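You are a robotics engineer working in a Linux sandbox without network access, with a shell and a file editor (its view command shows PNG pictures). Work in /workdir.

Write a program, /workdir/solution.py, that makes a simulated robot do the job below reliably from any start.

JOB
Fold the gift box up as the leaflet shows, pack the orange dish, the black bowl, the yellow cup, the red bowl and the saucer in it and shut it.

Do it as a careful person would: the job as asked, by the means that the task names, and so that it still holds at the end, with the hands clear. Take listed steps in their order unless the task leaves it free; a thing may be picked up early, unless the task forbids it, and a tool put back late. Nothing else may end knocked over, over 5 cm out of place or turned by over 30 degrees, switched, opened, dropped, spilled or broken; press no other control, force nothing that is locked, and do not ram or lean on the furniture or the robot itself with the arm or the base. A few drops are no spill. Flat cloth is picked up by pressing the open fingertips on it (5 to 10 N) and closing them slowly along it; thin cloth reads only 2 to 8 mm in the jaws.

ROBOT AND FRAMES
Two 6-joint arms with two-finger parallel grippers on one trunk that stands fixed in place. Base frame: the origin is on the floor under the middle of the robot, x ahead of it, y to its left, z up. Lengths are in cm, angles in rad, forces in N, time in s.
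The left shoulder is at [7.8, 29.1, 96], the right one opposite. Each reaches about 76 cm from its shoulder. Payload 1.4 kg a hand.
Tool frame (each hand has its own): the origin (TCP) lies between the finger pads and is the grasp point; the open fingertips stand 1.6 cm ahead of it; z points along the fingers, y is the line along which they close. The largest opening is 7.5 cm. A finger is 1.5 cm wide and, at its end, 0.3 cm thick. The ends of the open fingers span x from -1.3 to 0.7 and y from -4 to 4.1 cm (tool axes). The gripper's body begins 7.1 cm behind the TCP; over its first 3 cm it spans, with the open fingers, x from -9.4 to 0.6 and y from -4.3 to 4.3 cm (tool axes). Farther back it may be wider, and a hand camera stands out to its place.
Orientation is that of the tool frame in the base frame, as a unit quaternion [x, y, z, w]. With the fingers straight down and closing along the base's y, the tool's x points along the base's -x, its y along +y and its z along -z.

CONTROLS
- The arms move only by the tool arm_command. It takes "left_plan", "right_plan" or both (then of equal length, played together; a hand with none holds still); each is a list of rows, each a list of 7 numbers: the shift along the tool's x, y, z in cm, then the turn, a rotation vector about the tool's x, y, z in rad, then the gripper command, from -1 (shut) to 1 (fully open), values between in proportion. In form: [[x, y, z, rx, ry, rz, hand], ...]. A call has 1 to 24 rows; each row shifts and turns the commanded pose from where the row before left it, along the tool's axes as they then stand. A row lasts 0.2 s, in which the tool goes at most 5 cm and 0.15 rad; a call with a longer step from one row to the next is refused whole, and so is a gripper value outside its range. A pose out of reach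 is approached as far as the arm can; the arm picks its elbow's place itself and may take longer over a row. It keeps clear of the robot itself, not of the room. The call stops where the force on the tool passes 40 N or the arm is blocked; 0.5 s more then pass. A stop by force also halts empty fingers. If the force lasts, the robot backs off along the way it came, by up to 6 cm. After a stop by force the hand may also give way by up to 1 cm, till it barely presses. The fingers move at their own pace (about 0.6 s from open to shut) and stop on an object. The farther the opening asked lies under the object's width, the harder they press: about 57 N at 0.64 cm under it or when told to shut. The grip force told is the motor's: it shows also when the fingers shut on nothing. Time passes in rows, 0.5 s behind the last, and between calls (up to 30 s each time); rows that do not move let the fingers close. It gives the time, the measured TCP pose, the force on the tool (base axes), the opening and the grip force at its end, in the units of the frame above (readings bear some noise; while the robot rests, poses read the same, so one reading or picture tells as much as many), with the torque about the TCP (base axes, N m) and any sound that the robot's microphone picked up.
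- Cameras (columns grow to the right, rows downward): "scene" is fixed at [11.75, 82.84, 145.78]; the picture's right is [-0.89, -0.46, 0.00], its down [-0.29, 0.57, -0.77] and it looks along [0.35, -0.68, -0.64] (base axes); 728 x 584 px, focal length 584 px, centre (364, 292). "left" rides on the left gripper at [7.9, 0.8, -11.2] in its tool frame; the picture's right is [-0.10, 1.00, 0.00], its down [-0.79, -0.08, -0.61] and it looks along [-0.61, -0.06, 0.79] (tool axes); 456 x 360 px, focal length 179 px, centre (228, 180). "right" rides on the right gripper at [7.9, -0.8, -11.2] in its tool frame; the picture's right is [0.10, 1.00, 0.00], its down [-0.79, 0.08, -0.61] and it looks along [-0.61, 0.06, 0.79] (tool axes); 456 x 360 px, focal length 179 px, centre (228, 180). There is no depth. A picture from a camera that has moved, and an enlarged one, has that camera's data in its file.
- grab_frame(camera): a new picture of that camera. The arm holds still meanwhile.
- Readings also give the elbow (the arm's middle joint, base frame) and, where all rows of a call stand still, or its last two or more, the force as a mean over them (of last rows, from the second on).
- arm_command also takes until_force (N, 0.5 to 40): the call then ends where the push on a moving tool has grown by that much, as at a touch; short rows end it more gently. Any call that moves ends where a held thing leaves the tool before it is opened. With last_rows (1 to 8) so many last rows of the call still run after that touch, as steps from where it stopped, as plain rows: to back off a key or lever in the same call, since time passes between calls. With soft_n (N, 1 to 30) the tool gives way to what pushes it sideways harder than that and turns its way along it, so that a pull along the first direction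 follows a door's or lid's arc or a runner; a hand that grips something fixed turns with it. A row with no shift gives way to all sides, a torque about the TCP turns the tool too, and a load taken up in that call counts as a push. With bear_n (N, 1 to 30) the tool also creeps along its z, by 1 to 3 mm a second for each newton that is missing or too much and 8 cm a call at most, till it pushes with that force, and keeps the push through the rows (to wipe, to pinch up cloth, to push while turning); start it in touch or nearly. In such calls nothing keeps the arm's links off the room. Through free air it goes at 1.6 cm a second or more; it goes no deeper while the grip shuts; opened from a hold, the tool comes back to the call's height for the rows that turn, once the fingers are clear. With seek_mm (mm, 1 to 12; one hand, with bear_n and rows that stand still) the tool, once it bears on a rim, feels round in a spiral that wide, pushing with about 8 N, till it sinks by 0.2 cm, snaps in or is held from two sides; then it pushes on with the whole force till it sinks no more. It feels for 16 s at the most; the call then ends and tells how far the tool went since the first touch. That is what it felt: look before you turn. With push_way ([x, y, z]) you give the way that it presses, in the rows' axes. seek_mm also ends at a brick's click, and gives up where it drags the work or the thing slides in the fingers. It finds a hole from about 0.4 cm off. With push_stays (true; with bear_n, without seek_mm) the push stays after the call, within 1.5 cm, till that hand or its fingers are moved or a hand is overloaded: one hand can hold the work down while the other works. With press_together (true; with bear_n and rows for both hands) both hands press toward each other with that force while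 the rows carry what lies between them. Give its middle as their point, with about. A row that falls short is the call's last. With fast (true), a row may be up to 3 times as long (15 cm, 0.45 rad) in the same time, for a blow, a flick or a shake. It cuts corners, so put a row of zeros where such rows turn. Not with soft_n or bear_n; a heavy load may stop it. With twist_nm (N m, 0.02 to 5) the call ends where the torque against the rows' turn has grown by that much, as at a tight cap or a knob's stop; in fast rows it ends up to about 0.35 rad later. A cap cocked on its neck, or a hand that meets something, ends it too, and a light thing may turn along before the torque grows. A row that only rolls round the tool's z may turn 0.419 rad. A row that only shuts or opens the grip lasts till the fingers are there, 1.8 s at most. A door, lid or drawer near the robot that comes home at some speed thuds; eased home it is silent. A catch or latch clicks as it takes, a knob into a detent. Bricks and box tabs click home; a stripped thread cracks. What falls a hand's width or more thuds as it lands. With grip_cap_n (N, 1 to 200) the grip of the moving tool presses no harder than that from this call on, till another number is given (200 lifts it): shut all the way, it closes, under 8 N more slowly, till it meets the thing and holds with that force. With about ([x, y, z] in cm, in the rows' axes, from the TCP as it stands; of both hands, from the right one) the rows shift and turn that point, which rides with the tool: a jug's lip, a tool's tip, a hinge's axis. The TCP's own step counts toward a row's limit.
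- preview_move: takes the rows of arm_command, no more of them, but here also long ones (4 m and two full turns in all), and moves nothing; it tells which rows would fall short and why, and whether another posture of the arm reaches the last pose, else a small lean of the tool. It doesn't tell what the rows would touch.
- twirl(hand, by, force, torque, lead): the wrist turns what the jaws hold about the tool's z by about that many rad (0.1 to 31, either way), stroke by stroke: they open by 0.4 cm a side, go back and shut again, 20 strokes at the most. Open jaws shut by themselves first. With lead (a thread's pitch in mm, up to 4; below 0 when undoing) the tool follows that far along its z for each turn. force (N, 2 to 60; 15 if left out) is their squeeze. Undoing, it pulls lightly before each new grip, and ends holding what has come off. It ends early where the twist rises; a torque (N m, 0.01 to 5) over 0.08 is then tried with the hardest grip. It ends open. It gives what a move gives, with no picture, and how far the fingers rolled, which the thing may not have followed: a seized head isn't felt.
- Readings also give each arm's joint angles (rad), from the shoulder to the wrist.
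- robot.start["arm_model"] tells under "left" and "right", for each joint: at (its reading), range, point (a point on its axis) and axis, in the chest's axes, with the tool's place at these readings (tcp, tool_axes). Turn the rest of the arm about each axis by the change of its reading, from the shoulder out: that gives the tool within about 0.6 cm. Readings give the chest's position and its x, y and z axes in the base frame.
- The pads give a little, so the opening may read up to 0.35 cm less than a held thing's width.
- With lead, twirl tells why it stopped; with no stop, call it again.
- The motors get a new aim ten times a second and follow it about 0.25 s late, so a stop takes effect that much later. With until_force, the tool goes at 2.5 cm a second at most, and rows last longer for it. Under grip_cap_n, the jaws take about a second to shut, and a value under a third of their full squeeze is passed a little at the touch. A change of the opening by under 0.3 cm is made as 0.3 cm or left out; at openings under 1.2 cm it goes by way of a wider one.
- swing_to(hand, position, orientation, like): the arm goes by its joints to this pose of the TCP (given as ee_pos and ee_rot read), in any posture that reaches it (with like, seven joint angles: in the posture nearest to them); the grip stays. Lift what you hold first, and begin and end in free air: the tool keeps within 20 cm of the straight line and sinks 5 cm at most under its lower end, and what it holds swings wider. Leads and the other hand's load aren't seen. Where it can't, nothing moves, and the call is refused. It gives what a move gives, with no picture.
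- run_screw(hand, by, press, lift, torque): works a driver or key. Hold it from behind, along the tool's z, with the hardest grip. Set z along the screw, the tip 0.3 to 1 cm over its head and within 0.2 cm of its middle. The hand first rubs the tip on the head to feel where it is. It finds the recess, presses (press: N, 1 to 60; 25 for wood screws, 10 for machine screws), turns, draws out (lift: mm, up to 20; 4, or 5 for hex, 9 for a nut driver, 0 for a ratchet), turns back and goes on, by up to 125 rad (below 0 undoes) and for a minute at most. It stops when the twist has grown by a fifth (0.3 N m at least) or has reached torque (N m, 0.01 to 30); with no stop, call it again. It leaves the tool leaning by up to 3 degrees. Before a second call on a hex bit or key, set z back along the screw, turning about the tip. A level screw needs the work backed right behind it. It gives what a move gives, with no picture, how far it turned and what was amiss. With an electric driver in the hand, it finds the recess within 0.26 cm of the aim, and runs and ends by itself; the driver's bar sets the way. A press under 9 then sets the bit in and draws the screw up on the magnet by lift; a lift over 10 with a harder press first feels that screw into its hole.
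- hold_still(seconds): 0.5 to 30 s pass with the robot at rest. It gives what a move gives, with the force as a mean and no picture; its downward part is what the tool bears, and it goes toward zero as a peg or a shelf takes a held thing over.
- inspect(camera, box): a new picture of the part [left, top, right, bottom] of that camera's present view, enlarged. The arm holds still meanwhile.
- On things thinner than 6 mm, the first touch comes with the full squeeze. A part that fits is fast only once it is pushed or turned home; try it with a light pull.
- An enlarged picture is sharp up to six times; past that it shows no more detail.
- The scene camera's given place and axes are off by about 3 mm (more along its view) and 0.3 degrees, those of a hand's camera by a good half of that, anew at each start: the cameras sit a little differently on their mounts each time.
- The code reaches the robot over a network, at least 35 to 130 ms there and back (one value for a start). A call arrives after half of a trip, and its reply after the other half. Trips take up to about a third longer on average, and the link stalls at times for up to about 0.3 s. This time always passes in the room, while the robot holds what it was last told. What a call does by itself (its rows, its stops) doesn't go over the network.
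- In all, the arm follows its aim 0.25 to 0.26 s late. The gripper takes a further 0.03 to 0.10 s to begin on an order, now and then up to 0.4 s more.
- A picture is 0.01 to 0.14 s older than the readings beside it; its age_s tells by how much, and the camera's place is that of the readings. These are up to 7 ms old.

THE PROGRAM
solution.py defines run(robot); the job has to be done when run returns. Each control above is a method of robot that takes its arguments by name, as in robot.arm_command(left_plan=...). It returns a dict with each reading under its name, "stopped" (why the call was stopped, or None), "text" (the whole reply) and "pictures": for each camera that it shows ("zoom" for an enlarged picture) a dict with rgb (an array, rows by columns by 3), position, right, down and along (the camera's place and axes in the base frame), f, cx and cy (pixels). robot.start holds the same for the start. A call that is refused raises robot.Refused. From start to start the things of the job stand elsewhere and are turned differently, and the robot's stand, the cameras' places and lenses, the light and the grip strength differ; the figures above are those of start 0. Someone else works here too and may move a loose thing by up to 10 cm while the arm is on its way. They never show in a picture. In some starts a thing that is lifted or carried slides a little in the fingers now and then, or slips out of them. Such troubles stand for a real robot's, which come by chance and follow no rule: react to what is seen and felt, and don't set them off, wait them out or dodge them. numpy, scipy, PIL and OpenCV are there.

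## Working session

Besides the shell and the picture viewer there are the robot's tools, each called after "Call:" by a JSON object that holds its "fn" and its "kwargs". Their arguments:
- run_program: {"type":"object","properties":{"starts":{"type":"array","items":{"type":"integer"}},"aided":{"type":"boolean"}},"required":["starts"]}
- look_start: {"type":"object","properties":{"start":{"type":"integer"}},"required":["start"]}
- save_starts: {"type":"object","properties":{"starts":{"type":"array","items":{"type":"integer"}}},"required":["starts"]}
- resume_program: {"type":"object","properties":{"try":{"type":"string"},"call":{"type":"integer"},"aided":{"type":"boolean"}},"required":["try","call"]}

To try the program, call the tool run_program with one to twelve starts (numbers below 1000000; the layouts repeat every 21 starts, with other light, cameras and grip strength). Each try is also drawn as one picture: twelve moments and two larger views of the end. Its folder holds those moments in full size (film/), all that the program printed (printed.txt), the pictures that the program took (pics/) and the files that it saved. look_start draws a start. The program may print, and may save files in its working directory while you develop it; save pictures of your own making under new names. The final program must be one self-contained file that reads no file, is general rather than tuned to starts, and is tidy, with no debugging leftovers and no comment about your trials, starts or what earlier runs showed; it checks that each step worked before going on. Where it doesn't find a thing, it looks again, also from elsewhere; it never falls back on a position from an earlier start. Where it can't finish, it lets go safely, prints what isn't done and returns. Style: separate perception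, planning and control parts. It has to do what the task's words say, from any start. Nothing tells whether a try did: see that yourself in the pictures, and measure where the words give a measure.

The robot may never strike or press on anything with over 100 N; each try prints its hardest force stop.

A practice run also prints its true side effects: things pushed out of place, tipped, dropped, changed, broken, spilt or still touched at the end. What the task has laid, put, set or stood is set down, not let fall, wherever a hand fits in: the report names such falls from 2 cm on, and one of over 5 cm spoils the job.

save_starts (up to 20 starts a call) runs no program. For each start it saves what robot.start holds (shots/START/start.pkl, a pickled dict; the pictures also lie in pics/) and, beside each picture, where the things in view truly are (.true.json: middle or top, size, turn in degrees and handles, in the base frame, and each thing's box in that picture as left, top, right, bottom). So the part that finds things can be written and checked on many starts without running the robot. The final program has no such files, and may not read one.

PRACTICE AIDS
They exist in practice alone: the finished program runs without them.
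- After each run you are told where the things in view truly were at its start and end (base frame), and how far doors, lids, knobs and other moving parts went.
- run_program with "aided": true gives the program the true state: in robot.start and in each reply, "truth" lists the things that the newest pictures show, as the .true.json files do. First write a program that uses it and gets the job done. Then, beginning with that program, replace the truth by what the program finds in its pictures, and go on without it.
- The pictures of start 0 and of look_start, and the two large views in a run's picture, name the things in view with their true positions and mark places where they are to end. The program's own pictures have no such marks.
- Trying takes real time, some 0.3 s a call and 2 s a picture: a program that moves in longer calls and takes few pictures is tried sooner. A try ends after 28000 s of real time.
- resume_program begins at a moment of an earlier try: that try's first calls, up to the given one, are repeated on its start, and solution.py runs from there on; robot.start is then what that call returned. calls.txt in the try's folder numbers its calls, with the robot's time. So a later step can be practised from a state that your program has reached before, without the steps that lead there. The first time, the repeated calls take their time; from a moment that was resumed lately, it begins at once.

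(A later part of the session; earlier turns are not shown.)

```bash
cd /workdir; head -c 28000 src/d_plan.py
```

```text
# ======================================================================================
# Planning: the hand's poses for each operation
# ======================================================================================

NO_FORCE = np.zeros(3)
DOWN = axes(-UP, (-1, 0, 0))        # fingers down, camera toward the robot


class Goal:
    """Where a point of the tool is truly to be, and the force it is to exert there."""

    def __init__(self, point, rot, at=TIP, opening=None, force=NO_FORCE, moment=NO_FORCE):
        self.point, self.rot, self.at = np.asarray(point, float), rot, np.asarray(at, float)
        self.opening, self.force, self.moment = opening, np.asarray(force, float), np.asarray(moment, float)

    @property
    def tcp(self):
        return self.point - self.rot @ self.at

    def but(self, shift=NO_FORCE, **changes):
        values = {**vars(self), **changes}
        values["point"] = values["point"] + shift
        return Goal(**values)

    def backed(self, distance):
        return self.but(-distance * self.rot[:, 2])

    def toward(self, other, part):
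        """The goal a part of the way to another one."""
        start = self.tcp + self.rot @ other.at
        moment = self.moment + np.cross(self.point - start, self.force)
        return Goal(start + part * (other.point - start),
                    self.rot @ turn(part * rotvec_of(self.rot.T @ other.rot)), other.at,
                    other.opening, self.force + part * (other.force - self.force), moment + part * (other.moment - moment))


def unloaded(goal):
    return goal.but(force=NO_FORCE, moment=NO_FORCE)


class Section:
    """The cross-section of a crease at a place along it, with a hand that stands across it.

    The hand can be either way round (flip), lean along the crease and roll about it.
    """

    def __init__(self, box, name, along, flip, lean, roll=0.0):
        at, self.axis, self.out, self.up = box.hinge(name)
        self.name, self.rest, self.roll = name, box.angles[name], roll
        self.origin = at + along * self.axis
        self.length = INNER_WALL_DEPTH if name == "inner wall" else PANELS[name].length
        self.upright = turn(self.out * lean) @ axes(-self.up, flip * self.axis)
        self.outer = vec(0, np.sign(self.upright[:, 1] @ self.out), 0)
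        self.corner = 0.5 * abs(math.sin(lean))         # a leaning fingertip's corner is lower by this

    def spin(self, angle):
        return turn(self.axis * angle)

    def on_panel(self, angle, out, up=0.0):
        return self.origin + self.spin(angle) @ (out * self.out + up * self.up)

    def edge(self, angle):
        """The outer corner of the panel's free edge."""
        return self.on_panel(angle, self.length, -CARD / 2)

    def pinch(self, angle, foot, press, thrust, gap=0.0):
        """One fingertip on the card a foot inside the crease, the other at the panel's edge or a gap beyond it."""
        point = self.origin - foot * self.out + (CARD / 2 + self.corner) * self.up
        reach = self.edge(angle) + gap * self.out - point
        width = math.hypot(reach @ self.out, reach @ self.up)
        return Goal(point, self.spin(math.atan2(reach @ self.up, reach @ self.out)) @ self.upright,
                    TIP - self.outer * width / 2, width, -press * UP - thrust * self.out,
                    crease_moment(self.name, angle, self.rest) * self.axis)

    def fork(self, angle, bite, press=0.0, inner_gap=0.0, outer_gap=0.0):
        """The jaws astride the panel, holding it at an angle unless there are gaps."""
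        roll = max(0.0, angle - SQUARE)
        slant = angle - roll
        width = (bite * math.cos(slant) + CARD) / math.sin(slant)
        opening = min(width + inner_gap + outer_gap, FULL_OPENING)
        tip = self.edge(angle) + self.spin(roll) @ ((outer_gap - opening / 2) * self.out
                                                    + (self.corner - bite) * self.up)
        if inner_gap:
            return Goal(tip, self.spin(roll) @ self.upright, TIP, opening)
        moment = crease_moment(self.name, angle, self.rest) * self.axis + np.cross(tip - self.origin, press * UP)
        return Goal(tip, self.spin(roll) @ self.upright, TIP, max(0.0, width - 0.35), -press * UP, moment)

    def clamp(self, angle, foot, roll, press, thrust, gap=0.0):
        """One fingertip on the card a foot inside the crease, the other finger holding the panel over at an angle."""
        low, slant = CARD / 2 + 0.25 * math.sin(roll), angle - roll
        if slant < SQUARE:
            width = self.length * math.cos(slant) + CARD / 2 + foot * math.cos(roll) - low * math.sin(roll)
        else:
            width = (CARD / 2 + foot * math.sin(angle) + low * math.cos(angle)) / math.sin(slant)
        width = min(width + gap, FULL_OPENING)
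        point = self.origin - foot * self.out + (low + self.corner) * self.up
        moment = crease_moment(self.name, angle, self.rest) * self.axis
        return Goal(point, self.spin(roll) @ self.upright, TIP - self.outer * width / 2, width,
                    -press * UP - thrust * self.out, moment)

    def grip(self, angle, out, opening=0.0):
        """The jaws flat on the panel's faces, their tips that far out from the crease."""
        moment = 0.0 if opening else crease_moment(self.name, angle, self.rest)
        return Goal(self.on_panel(angle, out), self.spin(angle - SQUARE) @ self.upright, TIP, opening,
                    moment=moment * self.axis)


INNER_WALL_DEPTH = 4.88         # between the tabs
LEANS = np.arange(-40, 41, 10) * DEG


class Task:
    """Something for one hand to do, in one of several styles.

    goals() gives the hand's main poses and shapes() the box's at each of them, touched the panels
    that the fingers may meet, and support() the points that need the table under them.  The planner
    sets way, and holder if the other hand has to hold the box.
    """

    name, touched, hands = "box", [], tuple(HANDS)
    holding = way = holder = None
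    tries = 14
    brush = 0.0         # how far the hand may push the card aside
    shifts = ()         # other places that the box takes meanwhile, in its own frame

    def __str__(self):
        return f"{type(self).__name__.lower()} the {self.name}"

    def shapes(self, box):
        return [box]

    def support(self, box, style):
        return [box.point((0, 0, 0))]

    def ready(self, goal, distance):
        """Where the hand waits before its first goal."""
        return unloaded(goal).but(distance * UP)


class Hold(Task):
    """Presses the box onto the table with shut fingers."""

    opening, hover = 0.0, 1.0

    def __init__(self, spots, press):
        self.spots, self.press = spots, press

    def ready(self, goal, distance):
        return unloaded(goal).but(distance * UP, opening=self.opening)

    def styles(self, box):
        leans = [vec(0, 0, 0)] + [rz(a) @ vec(22 * DEG, 0, 0) for a in np.arange(8) * 45 * DEG]
        lying = card_points(box.placed(0, 0, 0))
        lying = cKDTree(lying[lying[:, 2] < TABLE + 0.4, :2])
        spots = [spot for spot in self.spots if lying.query(spot)[0] < 0.9]
        return itertools.product(spots, leans, np.arange(6) * 60 * DEG)

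    def awkwardness(self, style):
        return 0.5 * np.linalg.norm(style[1])

    def support(self, box, style):
        return [box.point((*style[0], 0))]

    def goals(self, box, style):
        spot, lean, spin = style
        rot = box.rot @ turn(lean) @ axes(-UP, rz(spin)[:, 0])
        return [Goal(box.point((*spot, CARD)), rot, TIP, 0.0, -self.press * UP)]


class Steady(Hold):
    """Keeps the box from sliding and tipping, with the front wall between the jaws."""

    touched = ["front wall", "wall top", "inner wall", "near front ear", "far front ear"]
    opening, hover = 2.6, 0.0

    def __init__(self, press=8.0):
        super().__init__([(x, -8.33) for x in (-4, 0, 4)], press)

    def styles(self, box):
        return itertools.product(self.spots, [vec(0, lean, 0) for lean in LEANS], (0, math.pi))

    def goals(self, box, style):
        spot, lean, spin = style
        rot = box.rot @ turn(lean) @ axes(-UP, rz(spin)[:, 0])
        return [Goal(box.point((*spot, 3.4)), rot, TIP, 0.0, -self.press * UP)]


class Drag(Hold):
    """Slides and turns the blank along a path of places: one hand presses on its front part, the other on the lid."""

    holding = Hold([(0, 18), (-4, 27), (4, 27)], 9.0)
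    path, tries = None, 50

    def __init__(self):
        super().__init__([(0, -12), (-4, -4), (4, -4), (0, 2)], 9.0)


class Slide(Steady):
    """Does the same for the box, holding it by the finished front wall."""

    path, tries = None, 50

    def __init__(self):
        super().__init__(3.0)


class Fold(Task):
    """Takes a panel to a peak angle."""

    def __init__(self, name, peak):
        self.name, self.peak = name, peak
        self.panel = panel = PANELS[name]
        rim = (panel.outline - panel.hinge[:2]) @ np.column_stack([panel.outward[:2], panel.axis[:2]])
        edge = rim[rim[:, 0] > rim[:, 0].max() - 0.01, 1]
        self.places = (-1.5, 0, 1.5) if name == "inner wall" else np.linspace(edge.min() + 2.5, edge.max() - 2.5, 3)

    def section(self, box, style):
        return Section(box, self.name, *style)

    def angles(self, box):
        return np.linspace(box.fold(self.name), self.peak, 4)

    def shapes(self, box):
        return [box.folded(self.name, angle) for angle in self.angles(box)]

    @property
    def kept(self):
        return kept_angle(min(self.peak, SIDE_LIMIT) if self.name.endswith("side") else self.peak)

    def outcome(self, box):
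        return box.folded(self.name, max(box.fold(self.name), self.kept))

    @property
    def touched(self):
        return creases_of(self.name)

    def styles(self, box):
        return itertools.product(self.places, (1, -1), LEANS)

    def awkwardness(self, style):
        return abs(style[2]) + 0.02 * abs(style[0])


class Prise(Fold):
    """Lifts a panel off the table: one fingertip presses inside the crease, the other on the edge, and the hand rolls."""

    PRESS, THRUST, SQUEEZE = 20.0, 2.5, 11.0
    SHARE = 0.2
    FOOT, GAP, ROLL = 1.0, 0.8, 46 * DEG

    def __init__(self, name, box):
        super().__init__(name, box.fold(name) + self.ROLL)

    def styles(self, box):
        return itertools.product(self.places, (1, -1), LEANS[2:-2], self.ROLL - vec(0, 6, 12, 18) * DEG)

    def awkwardness(self, style):
        return 3 * abs(style[2]) + 0.02 * abs(style[0]) + 7 * (self.ROLL - style[3])

    def support(self, box, style):
        crease = self.section(box, style)
        return [crease.origin, crease.edge(0) + crease.out]

    def angles(self, box):
        return [box.fold(self.name), self.peak]

    def outcome(self, box):
        return box.copy(**{self.name: box.angles[self.name] + 18 * DEG})

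    def goals(self, box, style):
        crease = self.section(box, style)
        return [self.landing(crease, self.GAP), crease.pinch(crease.rest + crease.roll, self.FOOT, self.PRESS, self.THRUST)]

    def landing(self, crease, gap):
        """Both fingertips pressed down; the outer one bears a fifth of it, on the table a gap away from the edge."""
        goal = crease.pinch(crease.rest, self.FOOT, self.PRESS, 0.0 if gap else self.THRUST, gap)
        return goal.but(moment=-self.SHARE * self.PRESS * goal.opening * crease.axis)


class Bend(Fold):
    """Folds a raised panel with one hand: the jaws close astride its edge and roll about the crease."""

    PRESS = 8.0

    def support(self, box, style):
        crease = self.section(box, style)
        return [crease.origin + k * crease.axis for k in (-2, 2)]

    def bite(self, crease):
        return float(np.clip((crease.edge(crease.rest) - crease.origin) @ crease.up - 0.2, 1.3, 2.6))

    def angles(self, box):
        return [max(box.fold(self.name), 20 * DEG), min(SQUARE, self.peak), self.peak]

    def goals(self, box, style):
        crease = self.section(box, style)
        first, *others = self.angles(box)
        return [crease.fork(first, self.bite(crease), 0, 0.7, 0.7)] + [
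            crease.fork(angle, self.bite(crease), self.PRESS) for angle in others]


class Flatten(Fold):
    """Folds an upright panel far over, so that it stays upright: one fingertip presses inside it, and the jaws close."""

    PRESS, THRUST = 18.0, 3.5

    def styles(self, box):
        return itertools.product(self.places, (1, -1), LEANS[1:-1], vec(28, 36, 45) * DEG)

    def awkwardness(self, style):
        return abs(style[2]) + 0.02 * abs(style[0]) + 2 * (45 * DEG - style[3])

    def support(self, box, style):
        crease = self.section(box, style)
        return [crease.origin, crease.origin - self.foot(crease) * crease.out]

    def foot(self, crease):
        """As far in as the jaws open, and as lets the outer fingertip stay on the panel."""
        return min(FULL_OPENING - 0.75 - crease.length * math.cos(crease.rest - 6 * DEG),
                   ((crease.length - 0.6) * math.sin(self.peak - crease.roll) - 0.25) / math.sin(crease.roll))

    def goal(self, crease, foot, angle, gap=0.0):
        roll = float(np.interp(angle / DEG, (65, 115), (6 * DEG, crease.roll)))
        thrust = self.THRUST * crease_moment(self.name, angle, crease.rest) / self.panel.strength
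        return crease.clamp(angle, foot, roll, self.PRESS, thrust, gap)

    def stroke(self, crease, foot):
        """Goals up to the peak, as far apart as the jaws' least step."""
        goals = [self.goal(crease, foot, self.peak)]
        for angle in steps(self.peak, crease.rest, DEG):
            goal = self.goal(crease, foot, angle)
            if goal.opening > goals[-1].opening + 0.31:
                goals.append(goal)
        return goals[::-1]

    def goals(self, box, style):
        crease = self.section(box, style)
        foot, (first, *others) = self.foot(crease), self.angles(box)
        return [self.goal(crease, foot, first, 0.6)] + [self.goal(crease, foot, angle) for angle in others]


class Swing(Fold):
    """Folds an ear: the jaws take it from above and turn about its upright crease."""

    OUT, BITE, AHEAD = 4.2, 1.6, 22 * DEG
    PUSH = 2.5          # inward, since a side that is pushed outward loses some of its fold
    holding = Hold([(-4, -4), (4, -4), (-4, 4), (4, 4), (0, 17), (0, 25), (-5, -12.3), (0, -12.3), (5, -12.3)], 14.0)

    def styles(self, box):
        upward = np.sign(box.hinge(self.name)[1][2])
        return itertools.product([upward * (2.27 - self.BITE)], (1, -1), upward * SQUARE + LEANS[2:-2])

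    def awkwardness(self, style):
        return abs(abs(style[2]) - SQUARE)

    def goals(self, box, style):
        return [self.astride(self.section(box, style), 3.2)] + [
            self.turning(box, style, angle).but(opening=0.3) for angle in self.angles(box)[1:]]

    def turning(self, box, style, angle):
        """The ear held at an angle, with its side upright."""
        side = self.panel.parent
        goal = self.section(box.folded(side, SQUARE), style).grip(angle, self.OUT)
        return goal.but(force=-self.PUSH * box.hinge(side)[2])

    def astride(self, crease, opening):
        """The jaws start a little ahead in their turn, as the wrist's range is short."""
        goal = crease.grip(crease.rest, self.OUT, opening)
        return goal.but(rot=crease.spin(self.AHEAD) @ goal.rot)


FRONT, LID = CHAINS


def with_front(box, *degrees):
    return box.copy(**dict(zip(FRONT, vec(*degrees) * DEG)))


class Raise(Fold):
    """Pushes the front wall up, with a fingertip at the edge of the inner wall."""

    holding = Hold([(x, y) for x in (-3.5, 0, 3.5) for y in (0, 4)], 18.0)
    touched = Steady.touched
    OUT, ROLL = 2.4, -25 * DEG

    def __init__(self, peak=130 * DEG):
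        super().__init__("inner wall", peak)

    def styles(self, box):
        return itertools.product(self.places, (1, -1), LEANS[2:-2])

    def support(self, box, style):
        return [box.point((x, -8, 0)) for x in (-4, 4)]

    def stages(self, box):
        """Rows of the front wall's, wall top's and inner wall's angles, and the push inward and downward."""
        return [(*self.rest(box), 2, 0), (4, 6, 26, 3, -3), (20, 9, 34, 3, -2.5), (90, 8, 36, 3, 1)]

    def rest(self, box):
        return [box.angles[name] / DEG for name in FRONT]

    def outcome(self, box):
        return with_front(box, 50, 5, 22)

    def stage(self, box, angle):
        """The stage at which the inner wall has an angle to the table."""
        rows = np.array(self.stages(box))
        return [np.interp(angle / DEG, np.maximum.accumulate(rows[:, :3].sum(1)), column) for column in rows.T]

    def shape(self, box, angle):
        return with_front(box, *self.stage(box, angle)[:3])

    def angles(self, box):
        return np.linspace(sum(self.rest(box)) * DEG, self.peak, 4)

    def shapes(self, box):
        return [self.shape(box, angle) for angle in self.angles(box)]

    def roll(self, angle):
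        return self.ROLL

    def opening(self, angle, snug):
        return 0.0

    def goal(self, box, style, angle):
        wall, roll = Section(box, "front wall", *style), self.roll(angle)
        corner = self.shape(box, angle).hinge("inner wall")[0] + style[0] * wall.axis
        finger = wall.spin(max(angle, SQUARE + roll))
        tip = corner + wall.spin(angle) @ wall.out * INNER_WALL_DEPTH - finger @ wall.out * (INNER_WALL_DEPTH - self.OUT)
        tip += finger @ wall.out * max(0.0, TABLE + 0.3 - tip[2]) / math.cos(roll) + wall.corner * UP
        tip += np.interp(angle / DEG, (150, 210), (CARD, 0)) * wall.out - finger @ UP * CARD / 2
        opening = self.opening(angle, ((wall.origin - tip) @ wall.out + CARD / 2) / math.cos(roll))
        inward, down = self.stage(box, angle)[3:]
        return Goal(tip, wall.spin(roll) @ wall.upright, TIP - wall.outer * opening / 2, opening,
                    -inward * wall.out - down * UP)

    def goals(self, box, style):
        first, *others = [self.goal(box, style, angle) for angle in self.angles(box)]
        return [first.but(box.rot @ vec(0, -1.5, 0))] + others


class Break(Fold):
    """Folds the narrow wall top, which wouldn't give before the inner wall does, in jaws that reach beyond its crease."""

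    holding = Hold([(0, 5), (0, 11), (-4, 17), (4, 17), (0, 24)], 14.0)
    touched = Raise.touched
    TILT, FRONT = 40 * DEG, 25 * DEG
    DEPTH, MOMENT = 0.9, 35.0

    def __init__(self):
        super().__init__("inner wall", SQUARE + self.TILT - self.FRONT)

    def styles(self, box):
        return itertools.product(self.places, (1, -1), LEANS[2:-2])

    def support(self, box, style):
        return [box.point((x, -8, 0)) for x in (-4, 4)]

    def outcome(self, box):
        return with_front(box, 32, 54, 12)

    def shape(self, box, angle):
        front = np.interp(angle - box.fold("inner wall"), (0, 35 * DEG), (box.fold("front wall"), self.FRONT))
        return box.copy(**{"front wall": front, "wall top": angle - box.angles["inner wall"]})

    def shapes(self, box):
        return [self.shape(box, angle) for angle in self.angles(box)]

    def goal(self, box, style, angle):
        """The inner fingertip under the crease, the jaws at an angle to the front wall, which they hold back."""
        crease = Section(self.shape(box, angle), "wall top", *style)
        moment = self.MOMENT * min(1.0, (angle - box.fold("inner wall")) / (10 * DEG))
        depth = np.interp(angle / DEG, (50, 80), (self.DEPTH, 0.15))
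        return Goal(crease.origin + CARD / 2 * crease.up - depth * crease.out + crease.corner * UP,
                    crease.spin(angle - SQUARE) @ crease.upright, TIP - crease.outer * 0.3, 0.0,
                    -moment / 5.1 * crease.up, moment * crease.axis)

    def astride(self, box, style, opening):
        goal = unloaded(self.goal(box, style, box.fold("inner wall")))
        return goal.but(at=TIP + 1.7 * (goal.at - TIP), opening=opening)

    def goals(self, box, style):
        return [self.astride(box, style, 2.4)] + [self.goal(box, style, angle) for angle in self.angles(box)[1:]]

    def ready(self, goal, distance):
        return goal.backed(distance).but(opening=4.4)


class Tuck(Raise):
    """Rolls the inner wall over the ears with one finger, then pinches both walls till the tabs are home."""

    holding = Hold([(0, 4), (-3.5, 4), (3.5, 4), (0, 11), (0, 17)], 16.0)
    OUT = 2.9
    RESULTS = (90, 78, 101, 3), (52, 50, 55, 8)        # tucked in, or sprung back

    def __init__(self):
        super().__init__(3 * SQUARE)

    def stages(self, box):
        front, top, inner = self.rest(box)
        return [(front, top, inner, 1, 0), (75, top + 10, inner + 8, 3, 1.5), (88, top + 22, inner + 14, 3, 4),
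                (90, 92, 55, 2, 6), (90, 85, 95, 0, 7)]

    def roll(self, angle):
        return float(np.interp(angle / DEG, (200, 255), (self.ROLL, 0)))

    def opening(self, angle, snug):
        return float(np.interp(angle / DEG, (172, 192), (5.6, snug)))

    def outcome(self, box):
        return with_front(box, 90, 74, 105)

    def pinch(self, box, style, height, width, press):
        """The inner fingertip at a height, a width away from the front wall's face."""
        goal = self.goal(box, style, self.peak)
        point = box.point((box.local(goal.point)[0], width - 8.82, height + 0.5 * abs(math.sin(style[2]))))
        return Goal(point, goal.rot, TIP + np.sign(goal.at - TIP) * width / 2, width, -press * UP)


class Pinch(Tuck):
    """Presses the inner wall, which has stuck short of its slots, against the front wall once more."""

    holding = None

    def shapes(self, box):
        return [box]

    def outcome(self, box):
        return Seat().outcome(box)

    def goals(self, box, style):
        return [self.pinch(box, style, 3.5, 3.2, 0).but(box.rot @ vec(0, -0.7, 0))]


class Seat(Fold):
    """Presses on the top of the front wall till the tabs click home."""

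    touched = Raise.touched
    HEIGHT = 5.4

    def __init__(self):
        super().__init__("inner wall", math.pi)

    def styles(self, box):
        return itertools.product((-3, 0, 3), (1, -1), LEANS[2:-2])

    def support(self, box, style):
        return [box.point((style[0], -8, 0))]

    def shapes(self, box):
        return [box]

    def outcome(self, box):
        box = with_front(box, 90, 90, 90)
        box.locked = True
        return box

    def goals(self, box, style):
        along, flip, lean = style
        return [Goal(box.point((along, -8.15, self.HEIGHT)), box.rot @ ry(lean) @ axes(-UP, (0, flip, 0)),
                     TIP, 0.0, -20 * UP)]


class Lift(Fold):
    """Begins to fold the back wall up, lifting the lid by its flap."""

    holding = Steady()
    touched = ["flap"]
    OUT, FLEX = 2.0, 4 * DEG
    PULL = 3.5          # keeps the lid's own crease straight

    def __init__(self, peak=46 * DEG):
        super().__init__("back wall", peak)

    def styles(self, box):
        return itertools.product((-3, 0, 3), (1, -1), LEANS)

    def outcome(self, box):
        return box.copy(**{"back wall": 13 * DEG, "lid": 5 * DEG})

    def shape(self, box, angle):
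        flex = self.FLEX * min(1.0, (angle - box.fold("back wall")) / (13 * DEG))
        return box.copy(**{"back wall": angle, "lid": box.fold("lid") + flex})

    def shapes(self, box):
        return [self.shape(box, angle) for angle in self.angles(box)]

    def goal(self, box, style, angle, opening=0.0):
        flap = Section(self.shape(box, angle), "flap", *style)
        goal = flap.grip(flap.rest, self.OUT, opening)
        return goal if opening else goal.but(force=1.2 * flap.up + self.PULL * flap.out)

    def goals(self, box, style):
        first, *others = self.angles(box)
        return [self.goal(box, style, first, 2.4)] + [self.goal(box, style, angle) for angle in others]

    def ready(self, goal, distance):
        return unloaded(goal).backed(distance)


class Push(Fold):
    """Pushes the lifted lid up with shut fingers, which folds the back wall."""

    holding = Steady()
    touched = ["lid", "flap"]

    def __init__(self, peak=100 * DEG):
        super().__init__("lid", peak)

    def styles(self, box):
        return itertools.product((-3, 0, 3), (1, -1), LEANS[1:-1], vec(-33, -45) * DEG)

    def rest(self, box):
        """The lid's angle to the table."""
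        return box.fold("back wall") + box.fold("lid")

    def outcome(self, box):
        return box.copy(**{"back wall": 46 * DEG, "lid": 8 * DEG})

    def shape(self, box, angle):
        back = min(SQUARE, box.fold("back wall") + 0.85 * (angle - self.rest(box)))
        return box.copy(**{"back wall": back, "lid": angle - back})

    def angles(self, box):
        return np.linspace(self.rest(box), self.peak, 3)

    def shapes(self, box):
        return [self.shape(box, angle) for angle in self.angles(box)]

    def goal(self, box, style, angle):
        """The fingers' side against the lid's end at first, their tips on its face later."""
        wall = Section(box, "back wall", *style)
        corner = self.shape(box, angle).hinge("flap")[0] + style[0] * wall.axis
        finger = wall.spin(max(angle, SQUARE + wall.roll))
        bite = np.interp(angle / DEG, (120, 150), (3.2, 5.5))
        return Goal(corner - finger @ (bite * wall.out + (CARD + wall.corner) * UP), wall.spin(wall.roll) @ wall.upright,
                    TIP, 0.0, 1.5 * wall.spin(angle)[:, 2])

    def goals(self, box, style):
        first, *others = [self.goal(box, style, angle) for angle in self.angles(box)]
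        return [first.but(-unit(first.force))] + others

    def ready(self, goal, distance):
        return unloaded(goal).backed(distance)


class Shoehorn(Steady):
    """Holds the front wall and leans away from the lid, so that the flap lands on the inner finger.

    As the hand rolls up again, that finger guides the flap in behind the wall.
    """

    touched = Steady.touched + ["flap"]
    WIDE, STEEP = 48 * DEG, 24 * DEG

    def styles(self, box):
        return itertools.product([(x, -8.33) for x in (-3.5, 0, 3.5)], [vec(0, lean, 0) for lean in LEANS[2:-2]],
                                 (0, math.pi))

    def leaning(self, box, style, lean, slack=0.0, press=0.0):
        """The outer fingertip stays on the wall's face, and the inner finger lies on its top."""
        upright = super().goals(box, style)[0].rot
        opening = 0.98 * math.cos(lean) + 1.9 * math.sin(lean) + slack
        outer = vec(0, -np.sign(upright[:, 1] @ box.rot[:, 1]), 0)
        return Goal(box.point((style[0][0], -8.82, 3.45)), turn(box.rot[:, 0] * lean) @ upright,
                    TIP + outer * opening / 2, opening, -press * UP)

    def goals(self, box, style):
        wide, steep = (self.leaning(box, style, lean) for lean in (self.WIDE, self.STEEP))
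        return 3 * super().goals(box, style) + [wide, wide, steep, wide.backed(4)]


class Shut(Push):
    """Pushes the raised lid over and down."""

    holding = Shoehorn()
    UPRIGHT = 118 * DEG         # up to here the lid would tip the box if that weren't held fast
    LANDED, GUIDED = 157 * DEG, 170 * DEG
    RESULTS = (90, 90, 2), (80, 75, 8), (60, 40, 10)

    def __init__(self):
        super().__init__(math.pi)

    def outcome(self, box):
        return box.copy(**{"back wall": SQUARE, "lid": SQUARE, "flap": SQUARE})

    def angles(self, box):
        first = self.rest(box)
        return [first, max(first, 95 * DEG), max(first, self.UPRIGHT), 138 * DEG, self.LANDED, 166 * DEG, self.peak]


class Press(Hold):
    """Presses a lid home that has sprung up a little."""

    name, touched = "lid", ["lid", "flap"]

    def __init__(self):
        super().__init__([(x, -4) for x in (-3, 0, 3)], 12.0)

    def outcome(self, box):
        return Shut().outcome(box)

    def shapes(self, box):
        return [self.outcome(box)]

    def goals(self, box, style):
        return [super().goals(box, style)
```

```bash
cd /workdir; tail -c +28001 src/d_plan.py
```

```text
[0].but(5.1 * UP)]


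class Grasp(Task):
    """Has the jaws round a dish that stands at one of some spots, given in the box frame.

    The hand leans toward a heading, about the line along which it closes.
    """

    BITE = 1.1          # of the fingertips beyond the rim

    def __init__(self, name, spots, spare):
        self.name, self.dish, self.spots = name, DISHES[name], spots
        self.width = 2 * self.dish.radius
        self.opening = min(FULL_OPENING, self.width + spare)

    def styles(self, box):
        return itertools.product(self.spots, np.arange(24) * 15 * DEG, vec(-8, 0, 12, 24, 32, 40) * DEG)

    def grip(self, style):
        """What can't change while the dish is held."""
        return style[2]

    def awkwardness(self, style):
        return abs(style[2])

    def goal(self, centre, heading, lean):
        """The pads at the rim of a dish whose foot is at a point of the base frame."""
        return Goal(centre + (self.dish.height - 0.1) * UP, rz(heading) @ ry(-lean) @ DOWN,
                    TIP - self.BITE * vec(0.3, 0, 1), self.opening)

    def goals(self, box, style):
        goal = self.goal(box.point(style[0]), box.yaw + style[1], *style[2:])
        return [goal, goal.but(7 * UP)]


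class Nip(Grasp):
    """Has the jaws astride the wall of a dish, which lets the hand lean farther."""

    def __init__(self, name, spots, leans):
        super().__init__(name, spots, 0.0)
        self.width, self.opening, self.leans = 0.3, 1.9, leans

    def styles(self, box):
        return itertools.product(self.spots, np.arange(24) * 15 * DEG, self.leans, (1, -1))

    def grip(self, style):
        return style[3]

    def goal(self, centre, heading, lean, flip):
        rim = centre + rz(heading) @ vec(0.15 - self.dish.radius, 0, self.dish.height)
        bite = (self.dish.height - 0.15 - (self.opening / 2 + 0.25) * math.sin(48 * DEG)) / math.cos(48 * DEG)
        return Goal(rim, rz(heading) @ ry(-lean) @ axes(-UP, (0, flip, 0)), TIP - bite * UP, self.opening)


class Park(Grasp):
    """Puts a dish, which is taken in a way that the planner sets, somewhere else on the table."""

    taken = None

    def __init__(self, name, spots):
        super().__init__(name, spots, 1.5)

    def taking(self, box, centre):
        spot = box.local(centre)
        return Grasp(self.name, [spot], 1.2 if box.locked and np.abs(spot[:2]).max() < 8 else 2.6)


class Draw(Nip):
    """Brings a far dish nearer, holding it by its wall."""

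    taken = None

    def __init__(self, name, spots):
        super().__init__(name, spots, [DISHES[name].flare])

    def taking(self, box, centre):
        return Nip(self.name, [box.local(centre)], vec(40, 48, 56) * DEG)


class Pack(Park):
    """Puts a dish in a free corner of the box, or the last one in the middle."""

    MIDDLE, HALF = vec(0, 0.5), vec(6.3, 7.0)       # of the floor that the wings and the flap leave free
    LAST = list(DISHES)[-1]
    brush = 0.4

    def __init__(self, name, box):
        radius = DISHES[name].radius
        corner = unit(self.HALF - radius) * (radius + DISHES[self.LAST].radius + 0.8)
        slots = [vec(0, 0)] if name == self.LAST else [corner * (x, y) for x in (-1, 1) for y in (-1, 1)]
        self.dish = DISHES[name]
        spots = sorted((self.eased(self.MIDDLE + slot, box) for slot in slots), key=lambda row: -row[0])
        Grasp.__init__(self, name, [spot for gap, spot in spots if gap > min(0.1, spots[0][0] - 0.1)], 0.7)

    def gaps(self, spots, box):
        """How clear of the other dishes and of the floor's rim the dish is at some spots."""
        gaps = np.minimum((self.HALF + 0.6 - np.abs(spots[:, :2] - self.MIDDLE)).min(1) - self.dish.radius, 0.6)
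        for name, centre in box.contents.items():
            gaps = np.minimum(gaps, np.linalg.norm(spots - centre, axis=1) - self.dish.radius - DISHES[name].radius)
        return gaps

    def eased(self, slot, box):
        """The best gap and its spot, at or near a slot."""
        spots = level_grid(vec(*slot, CARD), (1.6, 1.61), 0.2).reshape(-1, 3)
        gaps = self.gaps(spots, box)
        best = np.argmax(gaps - 0.2 * np.linalg.norm(spots[:, :2] - slot, axis=1))
        return gaps[best], spots[best]

    def outcome(self, box):
        box = box.copy()
        box.contents[self.name] = min(self.spots, key=lambda spot: (spot[1], spot[0]))
        return box


def next_task(box, attempts):
    """What the leaflet and the packing ask for next; None when the box is shut."""
    angle = {name: value / DEG for name, value in box.angles.items()}
    ears = [f"{side} {end} ear" for end in ("front", "back") for side in ("near", "far")]

    def erect(name, least, peak):
        """A panel that keeps springing back too far is folded farther each time, and less is asked of it."""
        if angle[name] < 13:
            return Prise(name, box)
        if angle[name] < 48:
            return Bend(name, 112 * DEG)
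        again = min(attempts[f"flatten the {name}"], 4)
        return Flatten(name, min(peak + 3 * again, 174) * DEG) if angle[name] < least - 2 * again else None

    def steps_in_order():
        if not box.locked:
            rolled = box.fold("inner wall") / DEG
            if angle["front wall"] < 30 and rolled < 45:
                yield erect("near side", 0, 0)
                if rolled < 9:
                    yield Prise("inner wall", box)
                least = 83 if max(angle[ear] for ear in ears) < 40 else 70
                yield from (erect(side, least, 162) for side in ("far side", "near side"))
                yield from (Swing(ear, 148 * DEG) for ear in ears if angle[ear] < 72)
                yield Raise()
            if rolled < 155:
                yield Break() if rolled < 45 else Tuck()
            yield Pinch() if attempts[str(Pinch())] < attempts[str(Seat())] else Seat()
        lid = angle["back wall"] + angle["lid"]
        if lid < 8:
            yield from (erect(wing, 90, 168) for wing in ("near wing", "far wing"))
            yield erect("flap", 68, 132)
        if lid < 36:
            yield Lift() if lid < 8 or angle["back wall"] < 9 - 2 * attempts[str(Lift())] else Push()
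        yield from (Pack(name, box) for name in DISHES if name not in box.contents)
        if lid < 172:
            yield Shut() if lid < 150 else Press()

    return next(filter(None, steps_in_order()), None)
```

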